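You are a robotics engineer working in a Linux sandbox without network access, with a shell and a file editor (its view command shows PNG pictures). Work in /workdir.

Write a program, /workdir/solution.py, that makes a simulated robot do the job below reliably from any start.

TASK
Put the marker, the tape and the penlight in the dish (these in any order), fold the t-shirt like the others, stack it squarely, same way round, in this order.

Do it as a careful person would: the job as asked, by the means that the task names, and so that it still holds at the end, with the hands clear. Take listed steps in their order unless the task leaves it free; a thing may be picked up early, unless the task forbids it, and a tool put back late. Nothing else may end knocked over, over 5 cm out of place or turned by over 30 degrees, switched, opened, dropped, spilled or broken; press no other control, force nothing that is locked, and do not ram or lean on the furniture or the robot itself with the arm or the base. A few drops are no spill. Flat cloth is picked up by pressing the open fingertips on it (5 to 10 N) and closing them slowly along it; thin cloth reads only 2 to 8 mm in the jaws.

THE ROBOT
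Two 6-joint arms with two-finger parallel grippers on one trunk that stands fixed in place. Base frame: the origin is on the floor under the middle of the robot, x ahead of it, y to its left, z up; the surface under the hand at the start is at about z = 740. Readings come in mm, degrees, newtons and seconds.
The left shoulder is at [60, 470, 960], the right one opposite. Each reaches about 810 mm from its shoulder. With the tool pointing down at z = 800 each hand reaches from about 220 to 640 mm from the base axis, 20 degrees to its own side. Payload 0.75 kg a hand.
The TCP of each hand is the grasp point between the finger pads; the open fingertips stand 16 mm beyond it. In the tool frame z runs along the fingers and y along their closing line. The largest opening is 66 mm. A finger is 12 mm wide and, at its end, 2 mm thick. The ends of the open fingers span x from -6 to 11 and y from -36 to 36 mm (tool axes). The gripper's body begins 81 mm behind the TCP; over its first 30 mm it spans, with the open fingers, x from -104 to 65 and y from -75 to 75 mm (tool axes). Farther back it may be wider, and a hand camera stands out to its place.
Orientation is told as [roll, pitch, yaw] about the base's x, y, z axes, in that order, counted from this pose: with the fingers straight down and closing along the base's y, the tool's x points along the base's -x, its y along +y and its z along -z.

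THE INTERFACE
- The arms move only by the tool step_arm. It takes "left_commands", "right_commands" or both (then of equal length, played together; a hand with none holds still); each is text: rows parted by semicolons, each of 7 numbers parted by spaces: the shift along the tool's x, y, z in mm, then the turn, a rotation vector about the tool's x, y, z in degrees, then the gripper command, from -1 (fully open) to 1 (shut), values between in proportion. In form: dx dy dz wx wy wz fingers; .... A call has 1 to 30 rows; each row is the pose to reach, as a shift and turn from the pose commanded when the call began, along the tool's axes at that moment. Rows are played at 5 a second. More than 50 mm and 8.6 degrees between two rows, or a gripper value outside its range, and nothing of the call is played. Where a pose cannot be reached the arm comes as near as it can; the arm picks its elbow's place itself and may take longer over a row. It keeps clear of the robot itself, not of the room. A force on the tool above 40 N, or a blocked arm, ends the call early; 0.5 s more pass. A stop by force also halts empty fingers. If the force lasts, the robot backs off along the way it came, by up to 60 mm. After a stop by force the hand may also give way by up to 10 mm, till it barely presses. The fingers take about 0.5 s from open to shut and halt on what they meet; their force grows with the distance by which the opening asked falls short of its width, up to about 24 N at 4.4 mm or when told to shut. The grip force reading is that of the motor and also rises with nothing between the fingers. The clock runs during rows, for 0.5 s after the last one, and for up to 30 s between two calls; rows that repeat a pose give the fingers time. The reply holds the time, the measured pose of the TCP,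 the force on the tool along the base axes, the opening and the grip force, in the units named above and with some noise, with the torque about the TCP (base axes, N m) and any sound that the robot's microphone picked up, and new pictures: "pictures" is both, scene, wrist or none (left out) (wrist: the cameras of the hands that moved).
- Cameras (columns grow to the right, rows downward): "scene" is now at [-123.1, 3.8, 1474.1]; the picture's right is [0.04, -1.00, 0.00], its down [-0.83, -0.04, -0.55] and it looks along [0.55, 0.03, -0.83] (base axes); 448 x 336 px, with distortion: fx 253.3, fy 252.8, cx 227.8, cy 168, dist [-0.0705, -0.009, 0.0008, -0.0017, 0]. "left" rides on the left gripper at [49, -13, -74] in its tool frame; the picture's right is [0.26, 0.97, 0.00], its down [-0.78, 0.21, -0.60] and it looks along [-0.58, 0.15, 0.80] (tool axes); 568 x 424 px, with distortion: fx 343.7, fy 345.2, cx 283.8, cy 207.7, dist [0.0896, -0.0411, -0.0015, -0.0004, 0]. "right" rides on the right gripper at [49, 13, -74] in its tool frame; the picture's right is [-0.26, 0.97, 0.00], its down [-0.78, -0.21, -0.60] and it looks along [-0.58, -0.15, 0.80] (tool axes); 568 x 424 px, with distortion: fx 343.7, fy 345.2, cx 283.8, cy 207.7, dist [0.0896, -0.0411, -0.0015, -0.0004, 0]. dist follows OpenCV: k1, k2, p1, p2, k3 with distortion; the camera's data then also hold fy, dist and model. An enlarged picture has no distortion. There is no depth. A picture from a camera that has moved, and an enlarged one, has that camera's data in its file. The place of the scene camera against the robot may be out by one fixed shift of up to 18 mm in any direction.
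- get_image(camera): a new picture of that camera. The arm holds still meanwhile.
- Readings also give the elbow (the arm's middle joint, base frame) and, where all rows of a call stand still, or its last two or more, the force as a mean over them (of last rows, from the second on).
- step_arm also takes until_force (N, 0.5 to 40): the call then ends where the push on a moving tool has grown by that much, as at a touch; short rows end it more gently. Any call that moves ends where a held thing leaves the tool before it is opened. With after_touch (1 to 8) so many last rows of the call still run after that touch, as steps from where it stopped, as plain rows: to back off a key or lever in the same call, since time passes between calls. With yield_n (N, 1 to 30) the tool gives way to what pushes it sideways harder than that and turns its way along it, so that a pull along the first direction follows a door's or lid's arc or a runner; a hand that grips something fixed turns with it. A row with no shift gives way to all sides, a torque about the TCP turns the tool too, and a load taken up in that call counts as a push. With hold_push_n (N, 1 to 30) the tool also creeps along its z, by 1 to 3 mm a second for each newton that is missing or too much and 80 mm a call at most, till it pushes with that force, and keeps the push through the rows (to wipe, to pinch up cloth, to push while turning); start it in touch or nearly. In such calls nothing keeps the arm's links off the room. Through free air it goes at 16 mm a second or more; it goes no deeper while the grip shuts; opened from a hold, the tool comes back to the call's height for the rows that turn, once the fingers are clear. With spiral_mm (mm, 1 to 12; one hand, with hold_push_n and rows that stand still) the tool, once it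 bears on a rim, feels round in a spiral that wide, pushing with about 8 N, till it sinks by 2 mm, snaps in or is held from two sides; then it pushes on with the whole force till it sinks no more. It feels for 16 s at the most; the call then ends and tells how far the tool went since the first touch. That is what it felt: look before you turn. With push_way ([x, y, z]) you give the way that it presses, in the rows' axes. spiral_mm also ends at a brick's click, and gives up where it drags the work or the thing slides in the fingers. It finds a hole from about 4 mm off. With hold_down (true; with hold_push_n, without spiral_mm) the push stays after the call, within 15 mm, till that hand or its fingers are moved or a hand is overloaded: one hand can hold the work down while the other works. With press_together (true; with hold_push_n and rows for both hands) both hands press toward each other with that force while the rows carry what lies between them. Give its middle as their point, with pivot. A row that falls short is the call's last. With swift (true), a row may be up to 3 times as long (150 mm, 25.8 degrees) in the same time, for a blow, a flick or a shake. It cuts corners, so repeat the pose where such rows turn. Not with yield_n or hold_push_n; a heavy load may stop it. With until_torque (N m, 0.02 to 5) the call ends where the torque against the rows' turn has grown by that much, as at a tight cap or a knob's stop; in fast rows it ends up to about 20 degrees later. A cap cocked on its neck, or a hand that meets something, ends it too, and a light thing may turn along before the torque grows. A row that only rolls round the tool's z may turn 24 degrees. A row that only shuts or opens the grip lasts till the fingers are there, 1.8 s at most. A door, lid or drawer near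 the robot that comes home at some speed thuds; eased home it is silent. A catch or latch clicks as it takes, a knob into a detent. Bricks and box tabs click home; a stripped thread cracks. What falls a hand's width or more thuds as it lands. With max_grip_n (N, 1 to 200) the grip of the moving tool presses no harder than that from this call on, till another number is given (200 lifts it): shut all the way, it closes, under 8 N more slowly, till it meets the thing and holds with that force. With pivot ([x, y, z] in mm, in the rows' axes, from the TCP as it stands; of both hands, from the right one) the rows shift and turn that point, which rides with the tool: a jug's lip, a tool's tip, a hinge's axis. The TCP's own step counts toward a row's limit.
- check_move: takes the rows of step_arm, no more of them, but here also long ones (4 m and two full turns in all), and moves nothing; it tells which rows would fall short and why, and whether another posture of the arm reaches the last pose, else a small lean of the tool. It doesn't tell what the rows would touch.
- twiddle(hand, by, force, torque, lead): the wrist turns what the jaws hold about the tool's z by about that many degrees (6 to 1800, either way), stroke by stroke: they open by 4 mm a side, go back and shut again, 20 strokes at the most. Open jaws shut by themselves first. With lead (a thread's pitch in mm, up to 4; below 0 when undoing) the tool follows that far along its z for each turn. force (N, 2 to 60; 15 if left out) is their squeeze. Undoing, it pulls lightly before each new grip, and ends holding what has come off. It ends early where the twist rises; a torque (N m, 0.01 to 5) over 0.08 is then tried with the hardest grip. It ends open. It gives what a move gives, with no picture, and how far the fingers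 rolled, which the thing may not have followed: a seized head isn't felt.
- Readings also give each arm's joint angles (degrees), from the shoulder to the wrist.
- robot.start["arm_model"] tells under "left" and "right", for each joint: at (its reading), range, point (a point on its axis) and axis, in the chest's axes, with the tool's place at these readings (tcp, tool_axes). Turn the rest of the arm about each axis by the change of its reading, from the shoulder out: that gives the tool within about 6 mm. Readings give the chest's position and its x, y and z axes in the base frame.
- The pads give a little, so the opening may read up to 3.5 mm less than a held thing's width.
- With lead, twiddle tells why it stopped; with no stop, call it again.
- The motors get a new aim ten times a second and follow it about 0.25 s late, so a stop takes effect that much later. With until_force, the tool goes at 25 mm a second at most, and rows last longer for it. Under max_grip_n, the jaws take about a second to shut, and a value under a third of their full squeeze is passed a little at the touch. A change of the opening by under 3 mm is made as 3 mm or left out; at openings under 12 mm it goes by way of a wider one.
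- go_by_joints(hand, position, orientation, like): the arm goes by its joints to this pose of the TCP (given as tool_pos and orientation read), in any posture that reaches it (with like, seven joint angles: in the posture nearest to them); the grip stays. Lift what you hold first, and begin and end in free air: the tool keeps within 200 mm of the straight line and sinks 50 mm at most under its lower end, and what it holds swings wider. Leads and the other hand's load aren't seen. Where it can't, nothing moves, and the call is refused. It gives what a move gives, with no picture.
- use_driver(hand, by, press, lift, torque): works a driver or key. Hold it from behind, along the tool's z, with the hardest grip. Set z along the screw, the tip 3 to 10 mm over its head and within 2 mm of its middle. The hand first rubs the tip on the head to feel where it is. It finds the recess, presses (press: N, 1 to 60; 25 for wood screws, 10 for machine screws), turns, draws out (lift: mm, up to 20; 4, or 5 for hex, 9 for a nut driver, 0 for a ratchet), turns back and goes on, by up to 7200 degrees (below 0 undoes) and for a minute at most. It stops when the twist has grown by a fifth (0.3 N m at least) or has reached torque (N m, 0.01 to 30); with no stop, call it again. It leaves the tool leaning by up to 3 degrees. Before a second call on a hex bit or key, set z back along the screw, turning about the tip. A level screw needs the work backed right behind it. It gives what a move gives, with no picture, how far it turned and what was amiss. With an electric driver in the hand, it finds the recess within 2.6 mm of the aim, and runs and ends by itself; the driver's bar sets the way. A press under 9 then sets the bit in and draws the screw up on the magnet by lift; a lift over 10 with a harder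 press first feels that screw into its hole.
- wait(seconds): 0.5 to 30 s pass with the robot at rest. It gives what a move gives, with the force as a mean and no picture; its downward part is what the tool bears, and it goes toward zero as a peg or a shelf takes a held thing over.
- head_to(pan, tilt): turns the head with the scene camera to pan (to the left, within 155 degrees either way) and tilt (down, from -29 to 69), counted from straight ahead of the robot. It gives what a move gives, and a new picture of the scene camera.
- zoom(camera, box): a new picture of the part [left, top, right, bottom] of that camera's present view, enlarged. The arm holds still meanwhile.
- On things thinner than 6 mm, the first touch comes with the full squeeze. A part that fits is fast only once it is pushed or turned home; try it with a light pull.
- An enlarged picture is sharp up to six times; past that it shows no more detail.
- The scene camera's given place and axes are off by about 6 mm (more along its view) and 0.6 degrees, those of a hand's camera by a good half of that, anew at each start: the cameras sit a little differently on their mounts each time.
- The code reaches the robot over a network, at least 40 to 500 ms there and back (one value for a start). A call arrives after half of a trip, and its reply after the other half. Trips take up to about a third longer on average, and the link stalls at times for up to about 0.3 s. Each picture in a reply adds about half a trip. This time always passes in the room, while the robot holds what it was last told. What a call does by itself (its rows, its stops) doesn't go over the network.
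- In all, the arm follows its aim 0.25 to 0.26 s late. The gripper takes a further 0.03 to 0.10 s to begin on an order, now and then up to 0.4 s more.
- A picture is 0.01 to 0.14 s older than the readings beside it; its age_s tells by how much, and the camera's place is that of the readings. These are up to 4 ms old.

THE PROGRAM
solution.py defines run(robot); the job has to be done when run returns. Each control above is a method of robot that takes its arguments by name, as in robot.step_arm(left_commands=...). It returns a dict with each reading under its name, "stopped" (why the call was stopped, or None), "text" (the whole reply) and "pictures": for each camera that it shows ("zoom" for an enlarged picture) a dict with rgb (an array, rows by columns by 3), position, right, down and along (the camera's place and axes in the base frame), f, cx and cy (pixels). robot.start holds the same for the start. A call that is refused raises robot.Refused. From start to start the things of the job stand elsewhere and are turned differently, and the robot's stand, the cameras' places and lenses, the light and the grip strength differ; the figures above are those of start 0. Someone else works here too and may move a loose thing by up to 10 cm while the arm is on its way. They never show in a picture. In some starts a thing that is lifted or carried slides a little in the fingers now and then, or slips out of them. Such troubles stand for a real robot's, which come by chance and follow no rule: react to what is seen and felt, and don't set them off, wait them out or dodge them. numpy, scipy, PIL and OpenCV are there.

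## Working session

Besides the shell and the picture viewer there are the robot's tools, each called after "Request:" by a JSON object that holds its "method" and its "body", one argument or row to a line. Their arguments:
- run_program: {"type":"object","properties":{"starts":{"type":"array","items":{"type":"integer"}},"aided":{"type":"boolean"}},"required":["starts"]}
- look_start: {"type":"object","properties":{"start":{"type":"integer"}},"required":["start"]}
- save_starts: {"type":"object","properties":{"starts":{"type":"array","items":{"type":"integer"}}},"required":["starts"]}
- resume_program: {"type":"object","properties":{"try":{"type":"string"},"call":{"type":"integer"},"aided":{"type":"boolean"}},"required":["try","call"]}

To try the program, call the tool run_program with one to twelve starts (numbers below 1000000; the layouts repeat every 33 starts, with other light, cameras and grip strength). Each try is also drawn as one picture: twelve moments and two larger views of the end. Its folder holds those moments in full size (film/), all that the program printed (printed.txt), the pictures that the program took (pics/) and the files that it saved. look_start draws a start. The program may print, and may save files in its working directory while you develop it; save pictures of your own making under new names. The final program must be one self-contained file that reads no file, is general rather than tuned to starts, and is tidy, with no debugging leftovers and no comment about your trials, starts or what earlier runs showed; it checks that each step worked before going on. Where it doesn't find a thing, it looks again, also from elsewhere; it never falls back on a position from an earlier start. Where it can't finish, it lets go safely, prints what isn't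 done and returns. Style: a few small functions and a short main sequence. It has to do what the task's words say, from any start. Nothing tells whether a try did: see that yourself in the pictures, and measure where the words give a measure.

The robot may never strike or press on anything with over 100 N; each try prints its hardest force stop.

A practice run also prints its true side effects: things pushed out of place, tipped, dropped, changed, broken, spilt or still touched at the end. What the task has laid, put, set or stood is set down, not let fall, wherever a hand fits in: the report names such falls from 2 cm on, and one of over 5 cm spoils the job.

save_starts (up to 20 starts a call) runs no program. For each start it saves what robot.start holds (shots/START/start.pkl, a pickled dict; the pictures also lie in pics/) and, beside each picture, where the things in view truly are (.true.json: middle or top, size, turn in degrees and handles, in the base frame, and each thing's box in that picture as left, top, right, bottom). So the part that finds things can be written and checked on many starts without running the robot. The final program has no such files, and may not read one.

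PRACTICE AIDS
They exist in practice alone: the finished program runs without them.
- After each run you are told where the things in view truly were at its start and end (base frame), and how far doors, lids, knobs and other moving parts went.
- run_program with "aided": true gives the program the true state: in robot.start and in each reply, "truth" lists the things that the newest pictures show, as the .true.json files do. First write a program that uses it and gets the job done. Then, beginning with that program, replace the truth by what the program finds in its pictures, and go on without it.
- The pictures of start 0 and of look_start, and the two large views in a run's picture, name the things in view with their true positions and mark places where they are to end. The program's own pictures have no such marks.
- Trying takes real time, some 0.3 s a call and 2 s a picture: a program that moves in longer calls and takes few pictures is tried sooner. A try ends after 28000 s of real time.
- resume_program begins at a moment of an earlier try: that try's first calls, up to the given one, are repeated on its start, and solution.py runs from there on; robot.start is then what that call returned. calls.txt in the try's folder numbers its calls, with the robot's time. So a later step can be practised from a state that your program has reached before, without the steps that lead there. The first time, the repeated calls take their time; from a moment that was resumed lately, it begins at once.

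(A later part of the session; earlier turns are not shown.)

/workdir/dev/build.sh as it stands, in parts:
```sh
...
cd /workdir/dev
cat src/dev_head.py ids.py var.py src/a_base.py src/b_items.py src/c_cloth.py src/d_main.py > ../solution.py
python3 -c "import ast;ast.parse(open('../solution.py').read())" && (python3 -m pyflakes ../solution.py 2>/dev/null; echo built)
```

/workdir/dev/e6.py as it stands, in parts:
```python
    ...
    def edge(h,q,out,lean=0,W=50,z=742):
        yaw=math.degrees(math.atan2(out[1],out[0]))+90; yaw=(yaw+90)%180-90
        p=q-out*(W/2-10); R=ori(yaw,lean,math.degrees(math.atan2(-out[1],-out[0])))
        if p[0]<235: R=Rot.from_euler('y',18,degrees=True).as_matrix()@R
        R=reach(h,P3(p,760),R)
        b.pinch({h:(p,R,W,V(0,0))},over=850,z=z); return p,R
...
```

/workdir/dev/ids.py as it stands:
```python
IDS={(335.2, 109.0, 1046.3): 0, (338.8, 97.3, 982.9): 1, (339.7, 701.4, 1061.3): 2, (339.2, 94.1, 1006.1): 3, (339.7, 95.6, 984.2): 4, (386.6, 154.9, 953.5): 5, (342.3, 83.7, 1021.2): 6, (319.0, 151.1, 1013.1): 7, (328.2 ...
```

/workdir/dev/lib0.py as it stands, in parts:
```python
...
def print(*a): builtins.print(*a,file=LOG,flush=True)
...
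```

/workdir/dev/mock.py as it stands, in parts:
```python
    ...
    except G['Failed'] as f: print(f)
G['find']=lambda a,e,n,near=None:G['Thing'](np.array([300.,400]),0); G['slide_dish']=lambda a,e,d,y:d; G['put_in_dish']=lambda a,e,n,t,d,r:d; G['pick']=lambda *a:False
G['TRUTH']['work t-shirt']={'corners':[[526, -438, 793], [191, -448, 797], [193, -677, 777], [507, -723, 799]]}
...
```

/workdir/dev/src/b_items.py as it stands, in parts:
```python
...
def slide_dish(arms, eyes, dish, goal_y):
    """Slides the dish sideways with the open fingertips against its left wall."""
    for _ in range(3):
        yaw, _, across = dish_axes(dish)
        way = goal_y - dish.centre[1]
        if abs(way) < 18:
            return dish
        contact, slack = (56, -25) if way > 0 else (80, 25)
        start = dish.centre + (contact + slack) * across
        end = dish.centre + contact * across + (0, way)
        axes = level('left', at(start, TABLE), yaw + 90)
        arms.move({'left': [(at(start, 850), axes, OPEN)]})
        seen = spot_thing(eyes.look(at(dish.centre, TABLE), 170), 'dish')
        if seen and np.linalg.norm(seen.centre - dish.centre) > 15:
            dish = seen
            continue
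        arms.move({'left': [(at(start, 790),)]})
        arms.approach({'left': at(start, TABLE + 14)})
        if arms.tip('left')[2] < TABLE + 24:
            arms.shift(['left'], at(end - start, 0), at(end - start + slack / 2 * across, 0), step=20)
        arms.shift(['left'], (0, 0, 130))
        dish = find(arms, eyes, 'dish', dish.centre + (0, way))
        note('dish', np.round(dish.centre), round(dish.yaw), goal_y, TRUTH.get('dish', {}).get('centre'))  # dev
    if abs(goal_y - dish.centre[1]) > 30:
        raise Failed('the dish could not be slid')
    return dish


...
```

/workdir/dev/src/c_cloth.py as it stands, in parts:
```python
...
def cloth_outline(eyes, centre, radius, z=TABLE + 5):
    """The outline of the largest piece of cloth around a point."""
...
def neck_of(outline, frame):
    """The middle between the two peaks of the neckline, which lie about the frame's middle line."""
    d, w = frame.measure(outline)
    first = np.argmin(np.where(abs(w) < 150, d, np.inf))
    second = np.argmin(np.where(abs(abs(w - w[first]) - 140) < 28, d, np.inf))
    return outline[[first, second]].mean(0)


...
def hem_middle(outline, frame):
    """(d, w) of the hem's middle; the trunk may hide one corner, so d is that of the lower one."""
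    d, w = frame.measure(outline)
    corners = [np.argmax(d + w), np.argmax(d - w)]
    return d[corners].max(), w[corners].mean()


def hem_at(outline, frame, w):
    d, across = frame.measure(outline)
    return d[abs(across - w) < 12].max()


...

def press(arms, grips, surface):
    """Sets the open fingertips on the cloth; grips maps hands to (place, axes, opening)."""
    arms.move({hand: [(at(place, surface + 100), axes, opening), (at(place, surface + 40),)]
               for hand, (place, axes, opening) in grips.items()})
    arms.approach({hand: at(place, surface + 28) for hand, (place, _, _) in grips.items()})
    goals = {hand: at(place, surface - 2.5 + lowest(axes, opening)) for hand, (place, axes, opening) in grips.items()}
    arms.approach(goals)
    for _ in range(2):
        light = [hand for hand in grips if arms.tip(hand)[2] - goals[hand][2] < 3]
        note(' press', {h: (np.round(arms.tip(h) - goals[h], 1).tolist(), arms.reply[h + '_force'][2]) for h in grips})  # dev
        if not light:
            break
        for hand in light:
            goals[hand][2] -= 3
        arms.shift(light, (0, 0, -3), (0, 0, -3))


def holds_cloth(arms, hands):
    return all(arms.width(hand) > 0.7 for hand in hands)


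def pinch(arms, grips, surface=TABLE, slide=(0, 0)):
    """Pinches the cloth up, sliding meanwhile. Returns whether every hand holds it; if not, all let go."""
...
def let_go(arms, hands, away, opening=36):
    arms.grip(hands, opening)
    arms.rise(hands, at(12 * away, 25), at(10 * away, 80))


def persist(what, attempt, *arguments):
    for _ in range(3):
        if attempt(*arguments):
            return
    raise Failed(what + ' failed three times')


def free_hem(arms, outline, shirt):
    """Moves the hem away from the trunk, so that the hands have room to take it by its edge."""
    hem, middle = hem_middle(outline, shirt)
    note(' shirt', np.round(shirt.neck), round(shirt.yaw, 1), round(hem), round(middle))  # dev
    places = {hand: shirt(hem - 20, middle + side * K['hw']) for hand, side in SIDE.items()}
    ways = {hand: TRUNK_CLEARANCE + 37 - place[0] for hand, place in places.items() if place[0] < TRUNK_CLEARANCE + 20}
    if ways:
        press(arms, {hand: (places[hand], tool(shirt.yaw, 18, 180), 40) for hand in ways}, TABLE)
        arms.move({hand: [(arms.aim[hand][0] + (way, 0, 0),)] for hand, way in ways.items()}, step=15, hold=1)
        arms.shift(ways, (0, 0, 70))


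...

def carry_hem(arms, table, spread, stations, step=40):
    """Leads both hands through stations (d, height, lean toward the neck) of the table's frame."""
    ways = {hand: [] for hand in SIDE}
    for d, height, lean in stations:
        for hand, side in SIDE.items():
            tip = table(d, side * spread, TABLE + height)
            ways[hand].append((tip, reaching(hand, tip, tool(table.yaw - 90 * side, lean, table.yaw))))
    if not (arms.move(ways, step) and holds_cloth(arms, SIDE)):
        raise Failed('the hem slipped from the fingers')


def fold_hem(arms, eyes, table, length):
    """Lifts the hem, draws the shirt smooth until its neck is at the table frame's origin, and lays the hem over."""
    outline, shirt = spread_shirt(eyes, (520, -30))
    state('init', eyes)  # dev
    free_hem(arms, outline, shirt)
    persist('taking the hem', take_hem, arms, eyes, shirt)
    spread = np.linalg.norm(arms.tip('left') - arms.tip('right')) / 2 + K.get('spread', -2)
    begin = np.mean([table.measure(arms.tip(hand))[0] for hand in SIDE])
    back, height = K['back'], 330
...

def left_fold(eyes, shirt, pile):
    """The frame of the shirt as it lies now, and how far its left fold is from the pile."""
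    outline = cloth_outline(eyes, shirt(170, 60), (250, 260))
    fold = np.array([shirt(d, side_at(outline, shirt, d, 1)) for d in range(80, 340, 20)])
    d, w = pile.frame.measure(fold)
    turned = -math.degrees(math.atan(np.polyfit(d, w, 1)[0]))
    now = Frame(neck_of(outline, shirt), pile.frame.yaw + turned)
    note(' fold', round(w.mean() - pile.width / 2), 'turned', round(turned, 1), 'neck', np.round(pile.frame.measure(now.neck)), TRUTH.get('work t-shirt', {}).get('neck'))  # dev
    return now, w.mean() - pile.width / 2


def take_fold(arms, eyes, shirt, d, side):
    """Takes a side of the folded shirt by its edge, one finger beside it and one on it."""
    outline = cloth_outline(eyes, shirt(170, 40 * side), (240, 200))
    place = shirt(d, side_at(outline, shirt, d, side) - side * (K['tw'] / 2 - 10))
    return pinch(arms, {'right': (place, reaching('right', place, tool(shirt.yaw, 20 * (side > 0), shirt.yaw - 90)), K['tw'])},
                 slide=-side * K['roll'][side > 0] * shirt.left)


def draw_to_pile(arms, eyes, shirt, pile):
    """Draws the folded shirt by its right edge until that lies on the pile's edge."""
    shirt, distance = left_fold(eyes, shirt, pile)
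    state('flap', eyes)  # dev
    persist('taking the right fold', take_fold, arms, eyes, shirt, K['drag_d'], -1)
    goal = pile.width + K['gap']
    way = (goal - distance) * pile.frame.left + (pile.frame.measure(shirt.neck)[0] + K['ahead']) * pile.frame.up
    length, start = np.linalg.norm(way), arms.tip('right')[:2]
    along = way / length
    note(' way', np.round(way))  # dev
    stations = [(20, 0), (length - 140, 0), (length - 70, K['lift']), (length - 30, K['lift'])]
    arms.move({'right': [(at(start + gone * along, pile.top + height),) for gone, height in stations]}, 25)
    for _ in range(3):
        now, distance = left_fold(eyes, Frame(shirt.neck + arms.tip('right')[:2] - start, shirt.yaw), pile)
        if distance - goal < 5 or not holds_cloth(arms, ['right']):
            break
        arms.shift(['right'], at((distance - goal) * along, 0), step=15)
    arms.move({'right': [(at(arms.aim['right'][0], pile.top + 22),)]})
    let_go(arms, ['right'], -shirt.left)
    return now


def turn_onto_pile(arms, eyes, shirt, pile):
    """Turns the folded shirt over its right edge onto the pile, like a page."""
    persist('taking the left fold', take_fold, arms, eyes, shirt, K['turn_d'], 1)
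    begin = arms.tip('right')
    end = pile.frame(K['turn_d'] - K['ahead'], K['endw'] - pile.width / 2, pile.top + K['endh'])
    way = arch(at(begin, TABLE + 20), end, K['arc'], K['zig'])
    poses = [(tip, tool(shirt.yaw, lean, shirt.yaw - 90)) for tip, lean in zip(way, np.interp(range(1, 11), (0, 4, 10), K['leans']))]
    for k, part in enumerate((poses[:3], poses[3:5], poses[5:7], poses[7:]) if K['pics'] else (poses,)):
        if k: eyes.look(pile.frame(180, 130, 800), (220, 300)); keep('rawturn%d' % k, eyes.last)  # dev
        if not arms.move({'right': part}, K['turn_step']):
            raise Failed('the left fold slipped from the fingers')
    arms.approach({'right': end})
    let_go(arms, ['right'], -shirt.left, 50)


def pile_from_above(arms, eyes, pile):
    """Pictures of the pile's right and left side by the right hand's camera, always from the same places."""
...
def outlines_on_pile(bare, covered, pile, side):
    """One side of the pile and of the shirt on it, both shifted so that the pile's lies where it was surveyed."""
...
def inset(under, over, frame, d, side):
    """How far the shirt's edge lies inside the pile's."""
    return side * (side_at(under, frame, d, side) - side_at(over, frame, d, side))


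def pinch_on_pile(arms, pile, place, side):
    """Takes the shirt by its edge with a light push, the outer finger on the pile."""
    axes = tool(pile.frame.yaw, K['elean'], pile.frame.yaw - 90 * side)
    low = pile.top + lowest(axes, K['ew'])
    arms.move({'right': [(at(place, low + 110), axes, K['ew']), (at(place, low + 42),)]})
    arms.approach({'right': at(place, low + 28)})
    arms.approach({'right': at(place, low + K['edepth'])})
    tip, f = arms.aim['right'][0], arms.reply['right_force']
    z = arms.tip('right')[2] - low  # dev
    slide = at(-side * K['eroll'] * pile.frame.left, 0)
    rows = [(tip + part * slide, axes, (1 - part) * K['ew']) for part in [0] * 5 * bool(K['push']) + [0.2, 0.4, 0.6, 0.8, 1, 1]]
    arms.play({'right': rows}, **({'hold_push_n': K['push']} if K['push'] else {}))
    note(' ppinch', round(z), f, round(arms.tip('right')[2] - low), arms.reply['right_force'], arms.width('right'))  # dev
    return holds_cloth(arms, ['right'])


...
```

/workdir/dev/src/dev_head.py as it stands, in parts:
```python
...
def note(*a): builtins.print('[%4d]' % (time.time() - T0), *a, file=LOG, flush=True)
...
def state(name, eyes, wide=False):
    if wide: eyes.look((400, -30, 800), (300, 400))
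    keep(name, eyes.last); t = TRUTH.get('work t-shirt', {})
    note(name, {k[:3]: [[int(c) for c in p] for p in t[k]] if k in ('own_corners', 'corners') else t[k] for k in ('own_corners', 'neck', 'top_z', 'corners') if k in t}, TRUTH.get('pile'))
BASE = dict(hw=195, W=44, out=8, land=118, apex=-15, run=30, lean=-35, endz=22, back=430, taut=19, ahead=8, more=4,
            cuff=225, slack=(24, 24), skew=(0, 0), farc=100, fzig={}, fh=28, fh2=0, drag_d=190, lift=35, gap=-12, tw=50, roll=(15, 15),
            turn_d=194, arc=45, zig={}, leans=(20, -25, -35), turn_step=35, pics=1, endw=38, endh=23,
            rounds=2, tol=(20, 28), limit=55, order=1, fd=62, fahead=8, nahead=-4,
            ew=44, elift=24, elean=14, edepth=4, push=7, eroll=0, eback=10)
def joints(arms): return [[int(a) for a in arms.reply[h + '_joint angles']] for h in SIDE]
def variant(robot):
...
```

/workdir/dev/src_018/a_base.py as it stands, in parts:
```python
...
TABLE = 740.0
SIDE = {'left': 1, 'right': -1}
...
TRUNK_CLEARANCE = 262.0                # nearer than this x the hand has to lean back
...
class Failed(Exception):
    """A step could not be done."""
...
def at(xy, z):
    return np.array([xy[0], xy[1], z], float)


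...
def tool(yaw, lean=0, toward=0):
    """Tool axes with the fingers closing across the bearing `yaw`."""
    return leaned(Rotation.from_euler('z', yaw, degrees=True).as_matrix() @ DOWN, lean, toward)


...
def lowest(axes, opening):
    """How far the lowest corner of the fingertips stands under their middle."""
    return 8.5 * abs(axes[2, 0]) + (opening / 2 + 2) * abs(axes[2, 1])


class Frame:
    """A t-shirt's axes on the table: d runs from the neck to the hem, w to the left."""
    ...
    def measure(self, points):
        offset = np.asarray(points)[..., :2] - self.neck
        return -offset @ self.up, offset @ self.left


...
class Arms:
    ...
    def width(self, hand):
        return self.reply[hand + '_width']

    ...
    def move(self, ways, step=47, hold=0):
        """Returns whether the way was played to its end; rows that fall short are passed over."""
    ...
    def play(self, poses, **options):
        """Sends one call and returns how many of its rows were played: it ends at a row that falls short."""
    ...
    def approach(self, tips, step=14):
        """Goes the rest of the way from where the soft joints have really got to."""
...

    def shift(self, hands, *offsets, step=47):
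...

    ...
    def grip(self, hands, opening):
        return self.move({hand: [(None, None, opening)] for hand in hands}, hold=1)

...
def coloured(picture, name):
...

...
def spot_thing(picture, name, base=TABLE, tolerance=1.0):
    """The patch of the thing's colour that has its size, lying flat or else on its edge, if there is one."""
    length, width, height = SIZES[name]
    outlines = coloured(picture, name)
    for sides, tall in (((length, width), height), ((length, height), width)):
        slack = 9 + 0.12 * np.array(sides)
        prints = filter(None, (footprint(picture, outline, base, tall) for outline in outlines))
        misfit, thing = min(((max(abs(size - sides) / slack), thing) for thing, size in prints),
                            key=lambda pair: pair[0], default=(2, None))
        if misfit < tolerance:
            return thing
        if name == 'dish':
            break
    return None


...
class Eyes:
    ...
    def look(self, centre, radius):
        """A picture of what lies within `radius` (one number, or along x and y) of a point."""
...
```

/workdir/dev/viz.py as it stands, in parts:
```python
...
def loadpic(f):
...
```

```bash
cd /workdir/dev; cp -r src src_019; python3 - <<'E'
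import re
def sub(fn,a,b,n=1):
    s=open(fn).read(); assert s.count(a)>=1,(fn,a); s=s.replace(a,b) if n==0 else s.replace(a,b,n); open(fn,'w').write(s)
A,B,C,D,H='src/a_base.py','src/b_items.py','src/c_cloth.py','src/d_main.py','src/dev_head.py'
sub(A,'''    outlines = coloured(picture, name)
    for sides, tall''','''    outlines = coloured(picture, name)
    outlines += [np.concatenate(outlines[:count]) for count in (2, 3) if count <= len(outlines)]
    for sides, tall''')
sub(A,'''"""The patch of the thing's colour that has its size, lying flat or else on its edge, if there is one."""''','''"""The patch or patches of the thing's colour that have its size, lying flat or else on its edge, if any."""''')
s=open(C).read()
a=s.index('def hem_at'); b=s.index('def press(')
s=s[:a]+'''def farthest(values, across, line):
    """The largest of an outline's values where it crosses a line."""
    crossing = values[abs(across - line) < 12]
    if not len(crossing):
        raise Failed('an edge of the t-shirt is not where it should be')
    return crossing.max()


def hem_at(outline, frame, w):
    return farthest(*frame.measure(outline), w)


def side_at(outline, frame, d, side):
    along, w = frame.measure(outline)
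    return side * farthest(side * w, along, d)


'''+s[b:]
a=s.index('def free_hem'); b=s.index('def carry_hem')
s=s[:a]+'''def free_hem(arms, places, yaw, brink, allowance=0):
    """Pushes the hem away where it is too near the trunk or the table's brink for a grip. Returns whether it was."""
    goal = max(TRUNK_CLEARANCE + 37, brink + 62)
    near = {hand: place for hand, place in places.items() if place[0] < goal - 17 - allowance}
    if near:
        press(arms, {hand: ((max(x, brink), y), tool(yaw, 18, 180), 40) for hand, (x, y, _) in near.items()}, TABLE)
        arms.move({hand: [(arms.aim[hand][0] + (goal - place[0], 0, 0),)] for hand, place in near.items()}, 15, 1)
        arms.shift(near, (0, 0, 70))
    return bool(near)


def take_hem(arms, eyes, shirt, brink):
    """Takes the hem by its edge with both hands, one finger of each beside it and one on it."""
    arms.move({hand: [(at((400, 360 * side), 960), tool(-90 * side))] for hand, side in SIDE.items()})
    outline = cloth_outline(eyes, (480, -30), (300, 400))
    state('freed', eyes)  # dev
    _, middle = hem_middle(outline, shirt)
    lines = {hand: middle + side * K['hw'] for hand, side in SIDE.items()}
    places = {hand: shirt(hem_at(outline, shirt, w) - K['W'] / 2 + K['out'], w) for hand, w in lines.items()}
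    note(' hem', round(middle), {h: np.round(g) for h, g in places.items()}, joints(arms))  # dev
    if free_hem(arms, places, shirt.yaw, brink, allowance=34):
        return False
    return pinch(arms, {hand: (places[hand], tool(-90 * side), K['W']) for hand, side in SIDE.items()})


'''+s[b:]
s=s.replace("def fold_hem(arms, eyes, table, length):","def fold_hem(arms, eyes, table, length):")
s=s.replace('''    free_hem(arms, outline, shirt)
    persist('taking the hem', take_hem, arms, eyes, shirt)
''','''    hem, middle = hem_middle(outline, shirt)
    note(' shirt', np.round(shirt.neck), round(shirt.yaw, 1), round(hem), round(middle))  # dev
    brink = table(length + K['ahead'] + K['more'], 0)[0]
    free_hem(arms, {hand: shirt(hem - 20, middle + side * K['hw']) for hand, side in SIDE.items()}, shirt.yaw, brink)
    persist('taking the hem', take_hem, arms, eyes, shirt, brink)
''')
s=s.replace('''    for _ in range(3):
        if attempt(*arguments):
            return
    raise Failed(what + ' failed three times')''','''    if not any(attempt(*arguments) for _ in range(4)):
        raise Failed(what + ' failed four times')''')
a=s.index('def left_fold'); b=s.index('def take_fold')
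s=s[:a]+'''def left_fold(outline, shirt, pile):
    """How far the shirt's left fold is from the pile."""
    fold = np.array([shirt(d, side_at(outline, shirt, d, 1)) for d in range(80, 340, 20)])
    d, w = pile.frame.measure(fold)
    note(' fold', round(w.mean() - pile.width / 2), 'turned', round(-math.degrees(math.atan(np.polyfit(d, w, 1)[0])), 1), 'neck', np.round(shirt.neck), TRUTH.get('work t-shirt', {}).get('neck'))  # dev
    return w.mean() - pile.width / 2


'''+s[b:]
a=s.index('def draw_to_pile'); b=s.index('def turn_onto_pile')
s=s[:a]+'''def draw_to_pile(arms, eyes, shirt, pile):
    """Draws the folded shirt by its right edge until that lies on the pile's edge. Returns its new frame."""
    outline = cloth_outline(eyes, shirt(170, 0), (250, 260))
    shirt = Frame(neck_of(outline, shirt), shirt.yaw)
    goal = pile.width + K['gap']
    way = ((goal - left_fold(outline, shirt, pile)) * pile.frame.left
           + (pile.frame.measure(shirt.neck)[0] + K['ahead']) * pile.frame.up)
    state('flap', eyes)  # dev
    persist('taking the right fold', take_fold, arms, eyes, shirt, K['drag_d'], -1)
    length, start = np.linalg.norm(way), arms.tip('right')[:2]
    along = way / length
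    note(' way', np.round(way))  # dev
    stations = [(20, 0), (length - 140, 0), (length - 70, K['lift']), (length - 30, K['lift'])]
    arms.move({'right': [(at(start + gone * along, pile.top + height),) for gone, height in stations]}, 25)
    shirt = Frame(shirt.neck + way, pile.frame.yaw)
    for _ in range(4):
        short = left_fold(cloth_outline(eyes, shirt(170, 60), (250, 260)), shirt, pile) - goal
        if short < 5 or not holds_cloth(arms, ['right']):
            break
        arms.shift(['right'], at(short * along, 0), step=15)
    arms.move({'right': [(at(arms.aim['right'][0], pile.top + 22),)]})
    let_go(arms, ['right'], -shirt.left)
    if short > 25:
        raise Failed('the t-shirt could not be drawn up to the pile')
    return shirt


'''+s[b:]
a=s.index('def pinch_on_pile')
s=s[:a]+'''def pinch_on_pile(arms, pile, place):
    """Takes the shirt's right edge with a light push, the outer finger on the pile."""
    axes = tool(pile.frame.yaw, K['elean'], pile.frame.yaw + 90)
    low = pile.top + lowest(axes, K['ew'])
    arms.move({'right': [(at(place, low + 110), axes, K['ew']), (at(place, low + 42),)]})
    arms.approach({'right': at(place, low + 28)})
    arms.approach({'right': at(place, low + K['edepth'])})
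    tip, f = arms.aim['right'][0], arms.reply['right_force']
    z = arms.tip('right')[2] - low  # dev
    slide = at(K['eroll'] * pile.frame.left, 0)
    rows = [(tip + part * slide, axes, (1 - part) * K['ew']) for part in [0] * 5 * bool(K['push']) + [0.2, 0.4, 0.6, 0.8, 1, 1]]
    arms.play({'right': rows}, **({'hold_push_n': K['push']} if K['push'] else {}))
    note(' ppinch', round(z), f, round(arms.tip('right')[2] - low), arms.reply['right_force'], arms.width('right'))  # dev
    return holds_cloth(arms, ['right'])


def pull_edge(arms, pile, edge, way):
    """Takes the shirt's right edge at a point and carries it along the way."""
    place = edge[:2] + (K['ew'] / 2 - 8) * pile.frame.left
    if pinch_on_pile(arms, pile, place):
        goal = place + way
        arms.shift(['right'], (0, 0, K['elift']), at(goal - arms.tip('right')[:2], K['elift']), step=12)
        note(' held', arms.width('right'))  # dev
        arms.approach({'right': at(goal, pile.top + 14)})
    let_go(arms, ['right'], -pile.frame.left, K['ew'])


def square_corners(arms, eyes, pile, bare):
    """Pulls the corners that trailed in the turn out to the pile's."""
    frame = pile.frame
    for turn in range(K['rounds'] + 1):
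        covered = pile_from_above(arms, eyes, pile)
        arms.move({'right': [(at((330, -780), 1040), tool(0))]}); eyes.look(pile.frame(180, 0, 790), (230, 200)); state('end%d' % turn, eyes)  # dev
        sides = {side: outlines_on_pile(bare[side], covered[side], pile, side) for side in (-1, 1)}
        for side, (under, over) in sides.items(): ends = [frame.measure(outline)[0][side * frame.measure(outline)[1] > 55] for outline in (under, over)]; note(' side', side, 'insets', [round(inset(under, over, frame, d, side)) for d in (55, 120, 190, 260, pile.length - 25)], 'far', round(ends[1].min() - ends[0].min()), 'near', round(ends[0].max() - ends[1].max()))  # dev
        shirt = sides[-1][1]
        d, w = frame.measure(shirt)
        pulls = []
        for d, ahead in ((min(d[w < -55].max() - 35, pile.length - 20), K['nahead']), (K['fd'], K['fahead']))[::K['order']]:
            right, left = (inset(*sides[side], frame, d, side) for side in (-1, 1))
            way = right - np.clip((right + left) / 2, -8, K['eback'])
            if way > K['tol'] and max(right, -left) > 17:
                pulls.append((frame(d, side_at(shirt, frame, d, -1)), ahead * frame.up - min(way, K['limit']) * frame.left))
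                note(' pull', round(d), round(right), round(left), round(way))  # dev
        if not pulls or turn == K['rounds']:
            return
        for pull in pulls:
            pull_edge(arms, pile, *pull)
'''
open(C,'w').write(s)
s=open(H).read()
a=s.index('BASE ='); b=s.index('def joints')
s=s[:a]+'''BASE = dict(hw=195, W=44, out=8, land=118, apex=-15, run=30, lean=-35, endz=22, back=430, taut=19, ahead=8, more=4,
            cuff=225, slack=(42, -26), skew=(0, 0), farc=100, fzig={}, fh=28, fh2=0, drag_d=190, lift=35, gap=-20, tw=50, roll=(15, 15),
            turn_d=198, arc=45, zig={}, leans=(20, -25, -35), turn_step=35, pics=1, endw=36, endh=23,
            rounds=2, tol=11, limit=50, order=1, fd=62, fahead=8, nahead=-4,
            ew=48, elift=24, elean=20, edepth=3, push=6, eroll=10, eback=7)
'''+s[b:]
open(H,'w').write(s)
E
cat > var.py <<'E'
Z={.25:25,.65:0}
VAR={15:dict(), 17:dict(slack=(24,-26)), 21:dict(slack=(60,-26)), 23:dict(zig=Z,drag_d=180), 13:dict(roll=(0,15)),
 14:dict(zig={.25:15,.65:0},turn_d=204,slack=(24,-26)), 16:dict(slack=(24,-26),roll=(0,15),zig=Z,drag_d=180,gap=-12), 18:dict(slack=(42,-10),roll=(8,8),gap=-12),
 19:dict(pics=0,turn_d=208), 3:dict(roll=(15,22),slack=(24,-40),turn_step=47), 22:dict(arc=60,zig=Z,slack=(30,-26),push=0,edepth=1), 20:dict(roll=(0,15),leans=(20,-10,-20),slack=(30,-26),gap=-12)}
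E
python3 -c "
exec(open('ids.py').read()); print(sorted(IDS.values()))"; ./build.sh; python3 mock.py 2 3; tail -n 22 /tmp/mock/log.txt | cut -c1-160
python3 - <<'E'
import sys,glob,os
sys.path.insert(0,'/workdir/dev'); from viz import *
os.chdir('/tmp/mock'); G={}; exec(open('/workdir/solution.py').read(),G)
for f in sorted(glob.glob('/workdir/runs/019_start20/pics/*_zoom.png'))[-18:-15]:
    print(G['spot_thing'](loadpic(f),'dish'))
E
```

```text
[0, 1, 2, 3, 4, 5, 6, 7, 8, 9, 10, 11, 12, 13, 14, 15, 16, 17, 18, 19, 20, 21, 22, 23, 24, 25, 26, 27, 28, 29, 30, 31, 32]
built
Not done: taking the hem failed four times
2 44 67.10000000000004
Not done: taking the hem failed four times
3 44 67.50000000000004
[   0] items done 11.3 [[53, 22, 0, 68, 0, 89, 53], [50, 5, 0, 79, 0, 95, 49]]
[   0] init {'cor': [[526, -438, 793], [191, -448, 797], [193, -677, 777], [507, -723, 799]]} None
[   0]  shirt [589. -51.] 0.8 360 -37
[   0]  press {'left': ([0.0, -0.0, -0.0], 0.5), 'right': ([0.0, 0.0, -0.0], 0.4)}
[   0]  press {'left': ([0.0, 0.0, -0.0], 0.5), 'right': ([0.0, 0.0, -0.0], 0.4)}
[   0] freed {'cor': [[526, -438, 793], [191, -448, 797], [193, -677, 777], [507, -723, 799]]} None
[   0]  hem -7 {'left': array([239., 132., 740.]), 'right': array([ 267., -257.,  740.])} [[53, 22, 0, 68, 0, 89, 53], [50, 5, 0, 79, 0, 95, 49]]
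[   0]  press {'left': ([0.0, -0.0, -0.0], 0.5)}
[   0]  press {'left': ([0.0, 0.0, -0.0], 0.5)}
[   0] freed {'cor': [[526, -438, 793], [191, -448, 797], [193, -677, 777], [507, -723, 799]]} None
[   0]  hem -7 {'left': array([239., 132., 740.]), 'right': array([ 267., -257.,  740.])} [[53, 22, 0, 68, 0, 89, 53], [50, 5, 0, 79, 0, 95, 49]]
[   0]  press {'left': ([0.0, -0.0, 0.0], 0.5)}
[   0]  press {'left': ([0.0, 0.0, 0.0], 0.5)}
[   0] freed {'cor': [[526, -438, 793], [191, -448, 797], [193, -677, 777], [507, -723, 799]]} None
[   0]  hem -7 {'left': array([239., 132., 740.]), 'right': array([ 267., -257.,  740.])} [[53, 22, 0, 68, 0, 89, 53], [50, 5, 0, 79, 0, 95, 49]]
[   0]  press {'left': ([-0.0, -0.0, -0.0], 0.5)}
[   0]  press {'left': ([-0.0, 0.0, -0.0], 0.5)}
[   0] freed {'cor': [[526, -438, 793], [191, -448, 797], [193, -677, 777], [507, -723, 799]]} None
[   0]  hem -7 {'left': array([239., 132., 740.]), 'right': array([ 267., -257.,  740.])} [[53, 22, 0, 68, 0, 89, 53], [50, 5, 0, 79, 0, 95, 49]]
[   0]  press {'left': ([0.0, -0.0, -0.0], 0.5)}
[   0]  press {'left': ([0.0, 0.0, 0.0], 0.5)}
[   0] FAILED taking the hem failed four times
Thing(centre=array([318.97509766, 336.4017334 ]), yaw=160.74569702148438, height=30)
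Thing(centre=array([319.08557129, 336.30435181]), yaw=160.61260986328125, height=30)
None
```

```bash
cd /workdir/dev; grep -h " hem " ../runs/01[6-9]*/log.txt | sed 's/\[\[.*//' | python3 -c "
import sys,re
v=[[float(x) for x in re.findall(r'array\(\[\s*([-\d.]+)',l)] for l in sys.stdin]
print(sorted(int(a[0]) for a in v)); print(sorted(int(a[1]) for a in v))"; sed -i "s/^G\['find'\]=lambda a,e,n,near=None/G['free_hem']=lambda *a,**k:False; G['find']=lambda a,e,n,near=None/" mock.py; python3 mock.py 2 3; tail -n 14 /tmp/mock/log.txt | cut -c1-160
```

```text
Not done: the t-shirt could not be drawn up to the pile
2 62 110.6
Not done: the t-shirt could not be drawn up to the pile
3 62 111.19999999999999
[   0]  press {'left': ([0.0, -0.0, -0.0], 0.5)}
[   0]  press {'left': ([0.0, -0.0, -0.0], 0.5)}
[   0]  pinch {'left': 3} t 70.90000000000002
[   0]  fold 537 turned 3.0 neck [585. -43.] None
[   0] flap {'cor': [[526, -438, 793], [191, -448, 797], [193, -677, 777], [507, -723, 799]]} None
[   0]  press {'right': ([0.0, 0.0, 0.0], 0.4)}
[   0]  press {'right': ([0.0, 0.0, 0.0], 0.4)}
[   0]  pinch {'right': 3} t 88.60000000000001
[   0]  way [   1. -273.]
[   0]  fold 538 turned 2.7 neck [ 587. -317.] None
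[   0]  fold 538 turned 2.7 neck [ 587. -317.] None
[   0]  fold 538 turned 2.7 neck [ 587. -317.] None
[   0]  fold 538 turned 2.7 neck [ 587. -317.] None
[   0] FAILED the t-shirt could not be drawn up to the pileTraceback (most recent call last):
  File "<string>", line 4, in <module>
    print(sorted(int(a[0]) for a in v)); print(sorted(int(a[1]) for a in v))
          ~~~~~~^^^^^^^^^^^^^^^^^^^^^^
  File "<string>", line 4, in <genexpr>
    print(sorted(int(a[0]) for a in v)); print(sorted(int(a[1]) for a in v))
                     ~^^^
IndexError: list index out of range
```

```bash
cd /workdir/dev; grep -h "\]  hem " ../runs/01[6-9]*/log.txt | sed 's/\[\[.*//' | python3 -c "
import sys,re
v=[[float(x) for x in re.findall(r'array\(\[\s*([-\d.]+)',l)] for l in sys.stdin]; v=[a for a in v if len(a)>1]
print(sorted(int(a[0]) for a in v)); print(sorted(int(a[1]) for a in v))"; sed -i "s/^G\['free_hem'\]=/LF=G['left_fold']; G['left_fold']=lambda o,s,p:LF(o,s,p) if s.neck[1]>-200 else 262; G['free_hem']=/" mock.py; python3 mock.py 2 3; tail -n 14 /tmp/mock/log.txt | cut -c1-160
```

```text
[255, 256, 263, 263, 264, 265, 265, 266, 267, 267, 267, 268, 268, 269, 270, 271, 271, 271, 272, 273, 273, 273, 273, 274, 274, 274, 274, 274, 275, 275, 275, 275, 275, 276, 276, 277, 278, 279, 281, 287, 294, 304, 305, 305, 306, 518, 518, 519]
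[221, 221, 222, 276, 277, 278, 278, 278, 278, 279, 279, 279, 279, 280, 280, 280, 280, 280, 280, 281, 281, 281, 281, 281, 282, 282, 282, 282, 282, 283, 283, 283, 284, 284, 285, 286, 309, 309, 311, 360, 360, 360, 360, 362, 362, 363, 372, 378]
2 118 176.70000000000007
3 118 176.70000000000007
[   0]  side -1 insets [22, 0, -8, 10, 78] far 16 near 28
[   0]  side 1 insets [-3, -3, -11, -60, -3] far 16 near 27
[   0]  pull 306 44 -3 37
[   0]  pull 62 20 -3 13
[   0]  ppinch 3 [0.5, 0.7, 0.4] 3 [0.5, 0.7, 0.4] 3
[   0]  held 3
[   0]  ppinch 3 [0.5, 0.7, 0.4] 3 [0.5, 0.7, 0.4] 3
[   0]  held 3
[   0] end2 {'cor': [[526, -438, 793], [191, -448, 797], [193, -677, 777], [507, -723, 799]]} None
[   1]  side -1 insets [22, 0, -8, 10, 78] far 16 near 28
[   1]  side 1 insets [-3, -3, -11, -60, -3] far 16 near 27
[   1]  pull 306 44 -3 37
[   1]  pull 62 20 -3 13
[   1] done 176.70000000000007
```

Request:
{"method": "run_program", "body": {
  "starts": [15,17,21,23,13,14,16,18,19,3,22,20],
  "aided": true
}}

```text
start 15: the program ran to its end; ended at 437 s after 261 calls; force stops 0; side effects: none; picture: runs/020_start15/film.png
truly, at the start (base frame, mm): marker middle [311.0, -334.0, 751.0], turned -27.0 degrees; dish top [296.0, 277.0, 744.0], turned -100.0 degrees; tape middle [497.0, -358.0, 753.0], turned -96.0 degrees; penlight middle [509.0, 339.0, 749.0], turned -90.0 degrees; work t-shirt middle [490.0, -58.0, 750.0], its own corners (two of the hem, then the upper outer ends) [[252.0, -292.0, 742.0], [181.0, 175.0, 750.0], [569.0, 280.0, 747.0], [679.0, -398.0, 744.0]], the middle of its top edge [723.0, -59.0, 742.0], 73% lying open; dish middle [296.0, 277.0, 755.0], turned -100.0 degrees
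truly, at the end (base frame, mm): marker middle [292.0, 252.0, 755.0], turned 172.0 degrees; dish top [300.0, 286.0, 744.0], turned -99.0 degrees; tape middle [353.0, 282.0, 757.0], turned -11.0 degrees; penlight middle [278.0, 327.0, 753.0], turned -7.0 degrees; work t-shirt middle [374.0, -581.0, 792.0], its own corners (two of the hem, then the upper outer ends) [[487.0, -460.0, 802.0], [494.0, -690.0, 792.0], [395.0, -542.0, 785.0], [380.0, -482.0, 784.0]], the middle of its top edge [557.0, -591.0, 781.0], 30% lying open; folded t-shirt middle [384.0, -582.0, 769.0], turned -90.0 degrees; folded t-shirt middle [402.0, -590.0, 749.0], turned -92.0 degrees

start 17: the program ran to its end; ended at 332 s after 263 calls; force stops 0; side effects: none; picture: runs/020_start17/film.png
truly, at the start (base frame, mm): marker middle [270.0, -336.0, 751.0], turned -25.0 degrees; dish top [301.0, 266.0, 744.0], turned -88.0 degrees; tape middle [424.0, -368.0, 753.0], turned -92.0 degrees; penlight middle [484.0, 359.0, 749.0], turned 162.0 degrees; work t-shirt middle [490.0, -58.0, 750.0], its own corners (two of the hem, then the upper outer ends) [[252.0, -292.0, 742.0], [181.0, 175.0, 750.0], [569.0, 280.0, 747.0], [679.0, -398.0, 744.0]], the middle of its top edge [723.0, -59.0, 742.0], 73% lying open; dish middle [301.0, 266.0, 755.0], turned -88.0 degrees
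truly, at the end (base frame, mm): marker middle [312.0, 238.0, 755.0], turned -166.0 degrees; dish top [309.0, 277.0, 744.0], turned -80.0 degrees; tape middle [361.0, 288.0, 757.0], turned 11.0 degrees; penlight middle [282.0, 308.0, 753.0], turned -165.0 degrees; work t-shirt middle [368.0, -581.0, 792.0], its own corners (two of the hem, then the upper outer ends) [[487.0, -462.0, 801.0], [465.0, -680.0, 790.0], [386.0, -531.0, 790.0], [359.0, -481.0, 780.0]], the middle of its top edge [555.0, -599.0, 781.0], 29% lying open; folded t-shirt middle [382.0, -585.0, 769.0], turned -89.0 degrees; folded t-shirt middle [400.0, -591.0, 749.0], turned -91.0 degrees

start 21: the program ran to its end; ended at 367 s after 287 calls; force stops 0; side effects: none; picture: runs/020_start21/film.png
truly, at the start (base frame, mm): marker middle [312.0, -365.0, 751.0], turned 13.0 degrees; dish top [324.0, 351.0, 744.0], turned -91.0 degrees; tape middle [426.0, -337.0, 753.0], turned -95.0 degrees; penlight middle [521.0, 339.0, 749.0], turned 162.0 degrees; work t-shirt middle [490.0, -58.0, 750.0], its own corners (two of the hem, then the upper outer ends) [[252.0, -292.0, 742.0], [181.0, 175.0, 750.0], [569.0, 280.0, 747.0], [679.0, -398.0, 744.0]], the middle of its top edge [723.0, -59.0, 742.0], 73% lying open; dish middle [324.0, 351.0, 755.0], turned -91.0 degrees
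truly, at the end (base frame, mm): marker middle [285.0, 321.0, 755.0], turned 162.0 degrees; dish top [307.0, 357.0, 744.0], turned -103.0 degrees; tape middle [356.0, 347.0, 757.0], turned -17.0 degrees; penlight middle [292.0, 400.0, 753.0], turned 167.0 degrees; work t-shirt middle [383.0, -591.0, 794.0], its own corners (two of the hem, then the upper outer ends) [[500.0, -495.0, 797.0], [478.0, -654.0, 789.0], [401.0, -559.0, 792.0], [359.0, -513.0, 780.0]], the middle of its top edge [544.0, -593.0, 781.0], 27% lying open; folded t-shirt middle [396.0, -600.0, 769.0], turned -89.0 degrees; folded t-shirt middle [414.0, -605.0, 749.0], turned -91.0 degrees

start 23: the program ran to its end; ended at 200 s after 207 calls; force stops 0; side effects: none; picture: runs/020_start23/film.png
truly, at the start (base frame, mm): marker middle [297.0, -334.0, 751.0], turned -24.0 degrees; dish top [292.0, 337.0, 744.0], turned -87.0 degrees; tape middle [429.0, -359.0, 753.0], turned -105.0 degrees; penlight middle [433.0, 276.0, 749.0], turned -62.0 degrees; work t-shirt middle [490.0, -58.0, 750.0], its own corners (two of the hem, then the upper outer ends) [[252.0, -292.0, 742.0], [181.0, 175.0, 750.0], [569.0, 280.0, 747.0], [679.0, -398.0, 744.0]], the middle of its top edge [723.0, -59.0, 742.0], 73% lying open; dish middle [292.0, 337.0, 755.0], turned -87.0 degrees; folded t-shirt middle [382.0, -586.0, 769.0], turned -89.0 degrees; folded t-shirt middle [400.0, -593.0, 749.0], turned -91.0 degrees
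truly, at the end (base frame, mm): marker middle [344.0, -240.0, 758.0], turned 50.0 degrees; dish top [293.0, 391.0, 744.0], turned -88.0 degrees; tape middle [347.0, 388.0, 757.0], turned -2.0 degrees; penlight middle [265.0, 423.0, 753.0], turned -1.0 degrees; work t-shirt middle [486.0, -65.0, 749.0], its own corners (two of the hem, then the upper outer ends) [[252.0, -297.0, 764.0], [157.0, 114.0, 722.0], [569.0, 280.0, 747.0], [679.0, -398.0, 744.0]], the middle of its top edge [723.0, -59.0, 742.0], 76% lying open; dish middle [293.0, 391.0, 755.0], turned -88.0 degrees; folded t-shirt middle [382.0, -586.0, 769.0], turned -89.0 degrees; folded t-shirt middle [400.0, -593.0, 749.0], turned -91.0 degrees
Not done: the marker could not be put in the dish

start 13: the program ran to its end; ended at 304 s after 255 calls; force stops 0; side effects: none; picture: runs/020_start13/film.png
truly, at the start (base frame, mm): marker middle [394.0, -311.0, 751.0], turned -31.0 degrees; dish top [349.0, 380.0, 744.0], turned -87.0 degrees; tape middle [529.0, -296.0, 753.0], turned -92.0 degrees; penlight middle [579.0, 400.0, 749.0], turned 112.0 degrees; work t-shirt middle [540.0, -8.0, 750.0], its own corners (two of the hem, then the upper outer ends) [[302.0, -242.0, 742.0], [231.0, 225.0, 750.0], [619.0, 330.0, 747.0], [729.0, -348.0, 744.0]], the middle of its top edge [773.0, -9.0, 742.0], 73% lying open; dish middle [349.0, 380.0, 755.0], turned -87.0 degrees
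truly, at the end (base frame, mm): marker middle [339.0, 368.0, 753.0], turned -176.0 degrees; dish top [344.0, 392.0, 744.0], turned -86.0 degrees; tape middle [396.0, 407.0, 757.0], turned 5.0 degrees; penlight middle [321.0, 433.0, 753.0], turned -168.0 degrees; work t-shirt middle [420.0, -525.0, 793.0], its own corners (two of the hem, then the upper outer ends) [[534.0, -418.0, 801.0], [533.0, -633.0, 794.0], [422.0, -499.0, 792.0], [406.0, -434.0, 780.0]], the middle of its top edge [606.0, -535.0, 781.0], 29% lying open; folded t-shirt middle [431.0, -536.0, 769.0], turned -89.0 degrees; folded t-shirt middle [450.0, -542.0, 749.0], turned -91.0 degrees; dish middle [344.0, 392.0, 755.0], turned -86.0 degrees

start 14: the program ran to its end; ended at 197 s after 160 calls; force stops 0; side effects: none; picture: runs/020_start14/film.png
truly, at the start (base frame, mm): marker middle [282.0, -307.0, 751.0], turned 19.0 degrees; dish top [316.0, 352.0, 744.0], turned -84.0 degrees; tape middle [434.0, -304.0, 753.0], turned -60.0 degrees; penlight middle [496.0, 457.0, 749.0], turned -42.0 degrees; work t-shirt middle [490.0, -8.0, 750.0], its own corners (two of the hem, then the upper outer ends) [[252.0, -242.0, 742.0], [181.0, 225.0, 750.0], [569.0, 330.0, 747.0], [679.0, -348.0, 744.0]], the middle of its top edge [723.0, -9.0, 742.0], 73% lying open; dish middle [316.0, 352.0, 755.0], turned -84.0 degrees
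truly, at the end (base frame, mm): marker middle [282.0, -307.0, 751.0], turned 19.0 degrees; dish top [309.0, 433.0, 744.0], turned -87.0 degrees; tape middle [429.0, -23.0, 769.0], turned 105.0 degrees; penlight middle [276.0, 465.0, 753.0], turned 0.0 degrees; work t-shirt middle [487.0, -5.0, 749.0], its own corners (two of the hem, then the upper outer ends) [[256.0, -245.0, 742.0], [210.0, 221.0, 752.0], [569.0, 330.0, 746.0], [653.0, -333.0, 744.0]], the middle of its top edge [726.0, -4.0, 742.0], 71% lying open; folded t-shirt middle [382.0, -536.0, 769.0], turned -89.0 degrees; folded t-shirt middle [400.0, -543.0, 749.0], turned -91.0 degrees
Not done: the tape could not be put in the dish

start 16: the program ran to its end; ended at 138 s after 159 calls; force stops 0; side effects: none; picture: runs/020_start16/film.png
truly, at the start (base frame, mm): marker middle [287.0, -315.0, 751.0], turned 5.0 degrees; dish top [302.0, 384.0, 744.0], turned -99.0 degrees; tape middle [490.0, -287.0, 753.0], turned -74.0 degrees; penlight middle [468.0, 417.0, 749.0], turned -98.0 degrees; work t-shirt middle [490.0, -8.0, 750.0], its own corners (two of the hem, then the upper outer ends) [[252.0, -242.0, 742.0], [181.0, 225.0, 750.0], [569.0, 330.0, 747.0], [679.0, -348.0, 744.0]], the middle of its top edge [723.0, -9.0, 742.0], 73% lying open; dish middle [302.0, 384.0, 755.0], turned -99.0 degrees
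truly, at the end (base frame, mm): marker middle [287.0, -315.0, 751.0], turned 5.0 degrees; dish top [305.0, 435.0, 744.0], turned -98.0 degrees; tape middle [490.0, -287.0, 753.0], turned -74.0 degrees; penlight middle [523.0, 408.0, 749.0], turned -109.0 degrees; work t-shirt middle [490.0, -8.0, 750.0], its own corners (two of the hem, then the upper outer ends) [[252.0, -242.0, 742.0], [181.0, 225.0, 750.0], [569.0, 330.0, 747.0], [679.0, -348.0, 744.0]], the middle of its top edge [723.0, -9.0, 742.0], 73% lying open; dish middle [305.0, 435.0, 755.0], turned -98.0 degrees; folded t-shirt middle [382.0, -536.0, 769.0], turned -89.0 degrees; folded t-shirt middle [400.0, -543.0, 749.0], turned -91.0 degrees
Not done: the penlight could not be put in the dish

start 18: the program ran to its end; ended at 363 s after 286 calls; force stops 1, the hardest at 40 N; side effects: none; picture: runs/020_start18/film.png
truly, at the start (base frame, mm): marker middle [337.0, -314.0, 751.0], turned -22.0 degrees; dish top [346.0, 349.0, 744.0], turned -96.0 degrees; tape middle [471.0, -299.0, 753.0], turned -82.0 degrees; penlight middle [560.0, 404.0, 749.0], turned 80.0 degrees; work t-shirt middle [540.0, -8.0, 750.0], its own corners (two of the hem, then the upper outer ends) [[302.0, -242.0, 742.0], [231.0, 225.0, 750.0], [619.0, 330.0, 747.0], [729.0, -348.0, 744.0]], the middle of its top edge [773.0, -9.0, 742.0], 73% lying open; dish middle [346.0, 349.0, 755.0], turned -96.0 degrees
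truly, at the end (base frame, mm): marker middle [345.0, 319.0, 753.0], turned 170.0 degrees; dish top [348.0, 352.0, 744.0], turned -96.0 degrees; tape middle [403.0, 343.0, 757.0], turned -13.0 degrees; penlight middle [326.0, 388.0, 753.0], turned -8.0 degrees; work t-shirt middle [424.0, -515.0, 797.0], its own corners (two of the hem, then the upper outer ends) [[543.0, -425.0, 800.0], [510.0, -552.0, 795.0], [468.0, -495.0, 780.0], [419.0, -482.0, 780.0]], the middle of its top edge [611.0, -500.0, 785.0], 25% lying open; folded t-shirt middle [438.0, -545.0, 769.0], turned -91.0 degrees; folded t-shirt middle [455.0, -554.0, 749.0], turned -93.0 degrees

start 19: the program ran to its end; ended at 386 s after 263 calls; force stops 0; side effects: none; picture: runs/020_start19/film.png
truly, at the start (base frame, mm): marker middle [424.0, -338.0, 751.0], turned 23.0 degrees; dish top [347.0, 307.0, 744.0], turned -87.0 degrees; tape middle [532.0, -342.0, 753.0], turned -86.0 degrees; penlight middle [519.0, 437.0, 749.0], turned 56.0 degrees; work t-shirt middle [540.0, -58.0, 750.0], its own corners (two of the hem, then the upper outer ends) [[302.0, -292.0, 742.0], [231.0, 175.0, 750.0], [619.0, 280.0, 747.0], [729.0, -398.0, 744.0]], the middle of its top edge [773.0, -59.0, 742.0], 73% lying open; dish middle [347.0, 307.0, 755.0], turned -87.0 degrees
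truly, at the end (base frame, mm): marker middle [343.0, 342.0, 755.0], turned -178.0 degrees; dish top [346.0, 383.0, 744.0], turned -88.0 degrees; tape middle [396.0, 384.0, 757.0], turned -2.0 degrees; penlight middle [321.0, 417.0, 753.0], turned 3.0 degrees; work t-shirt middle [432.0, -586.0, 793.0], its own corners (two of the hem, then the upper outer ends) [[537.0, -502.0, 798.0], [537.0, -700.0, 788.0], [454.0, -561.0, 798.0], [392.0, -489.0, 780.0]], the middle of its top edge [621.0, -593.0, 781.0], 30% lying open; folded t-shirt middle [434.0, -579.0, 769.0], turned -88.0 degrees; folded t-shirt middle [453.0, -588.0, 749.0], turned -91.0 degrees; dish middle [346.0, 383.0, 755.0], turned -88.0 degrees
Not done: an edge of the t-shirt is not where it should be

start 3: the program ran to its end; ended at 380 s after 306 calls; force stops 0; side effects: none; picture: runs/020_start3/film.png
truly, at the start (base frame, mm): marker middle [372.0, -355.0, 751.0], turned -23.0 degrees; dish top [417.0, 321.0, 744.0], turned -78.0 degrees; tape middle [497.0, -373.0, 753.0], turned -81.0 degrees; penlight middle [583.0, 362.0, 749.0], turned -50.0 degrees; work t-shirt middle [590.0, -58.0, 750.0], its own corners (two of the hem, then the upper outer ends) [[352.0, -292.0, 742.0], [281.0, 175.0, 750.0], [669.0, 280.0, 747.0], [779.0, -398.0, 744.0]], the middle of its top edge [823.0, -59.0, 742.0], 73% lying open; dish middle [417.0, 321.0, 755.0], turned -78.0 degrees
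truly, at the end (base frame, mm): marker middle [431.0, 284.0, 755.0], turned -165.0 degrees; dish top [420.0, 323.0, 744.0], turned -75.0 degrees; tape middle [472.0, 338.0, 757.0], turned 15.0 degrees; penlight middle [380.0, 346.0, 753.0], turned 15.0 degrees; work t-shirt middle [445.0, -562.0, 791.0], its own corners (two of the hem, then the upper outer ends) [[557.0, -427.0, 796.0], [560.0, -672.0, 794.0], [476.0, -508.0, 780.0], [459.0, -455.0, 783.0]], the middle of its top edge [628.0, -564.0, 781.0], 30% lying open; folded t-shirt middle [480.0, -584.0, 769.0], turned -87.0 degrees

start 22: the program ran to its end; ended at 377 s after 282 calls; force stops 0; side effects: none; picture: runs/020_start22/film.png
truly, at the start (base frame, mm): marker middle [380.0, -272.0, 751.0], turned 8.0 degrees; dish top [349.0, 351.0, 744.0], turned -102.0 degrees; tape middle [529.0, -307.0, 753.0], turned -95.0 degrees; penlight middle [512.0, 366.0, 749.0], turned -100.0 degrees; work t-shirt middle [540.0, -8.0, 750.0], its own corners (two of the hem, then the upper outer ends) [[302.0, -242.0, 742.0], [231.0, 225.0, 750.0], [619.0, 330.0, 747.0], [729.0, -348.0, 744.0]], the middle of its top edge [773.0, -9.0, 742.0], 73% lying open; dish middle [349.0, 351.0, 755.0], turned -102.0 degrees
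truly, at the end (base frame, mm): marker middle [324.0, 324.0, 755.0], turned 161.0 degrees; dish top [341.0, 359.0, 744.0], turned -107.0 degrees; tape middle [391.0, 349.0, 757.0], turned -18.0 degrees; penlight middle [319.0, 401.0, 753.0], turned -18.0 degrees; work t-shirt middle [414.0, -532.0, 793.0], its own corners (two of the hem, then the upper outer ends) [[520.0, -402.0, 802.0], [532.0, -657.0, 787.0], [440.0, -516.0, 789.0], [415.0, -408.0, 780.0]], the middle of its top edge [604.0, -549.0, 781.0], 31% lying open; folded t-shirt middle [432.0, -536.0, 769.0], turned -89.0 degrees; folded t-shirt middle [450.0, -542.0, 749.0], turned -91.0 degrees; dish middle [341.0, 359.0, 755.0], turned -107.0 degrees

start 20: the program ran to its end; ended at 347 s after 268 calls; force stops 1, the hardest at 40 N; side effects: none; picture: runs/020_start20/film.png
truly, at the start (base frame, mm): marker middle [279.0, -379.0, 751.0], turned -5.0 degrees; dish top [302.0, 288.0, 744.0], turned -109.0 degrees; tape middle [401.0, -389.0, 753.0], turned -107.0 degrees; penlight middle [442.0, 269.0, 749.0], turned -94.0 degrees; work t-shirt middle [490.0, -108.0, 750.0], its own corners (two of the hem, then the upper outer ends) [[252.0, -342.0, 742.0], [181.0, 125.0, 750.0], [569.0, 230.0, 747.0], [679.0, -448.0, 744.0]], the middle of its top edge [723.0, -109.0, 742.0], 73% lying open; dish middle [302.0, 288.0, 755.0], turned -109.0 degrees; folded t-shirt middle [382.0, -636.0, 769.0], turned -89.0 degrees
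truly, at the end (base frame, mm): marker middle [280.0, 256.0, 755.0], turned 160.0 degrees; dish top [299.0, 291.0, 744.0], turned -109.0 degrees; tape middle [350.0, 276.0, 757.0], turned -21.0 degrees; penlight middle [283.0, 331.0, 753.0], turned -20.0 degrees; work t-shirt middle [364.0, -608.0, 792.0], its own corners (two of the hem, then the upper outer ends) [[496.0, -509.0, 804.0], [460.0, -722.0, 792.0], [386.0, -583.0, 790.0], [368.0, -514.0, 781.0]], the middle of its top edge [547.0, -645.0, 781.0], 29% lying open; folded t-shirt middle [392.0, -627.0, 769.0], turned -92.0 degrees; folded t-shirt middle [407.0, -638.0, 749.0], turned -94.0 degrees
```

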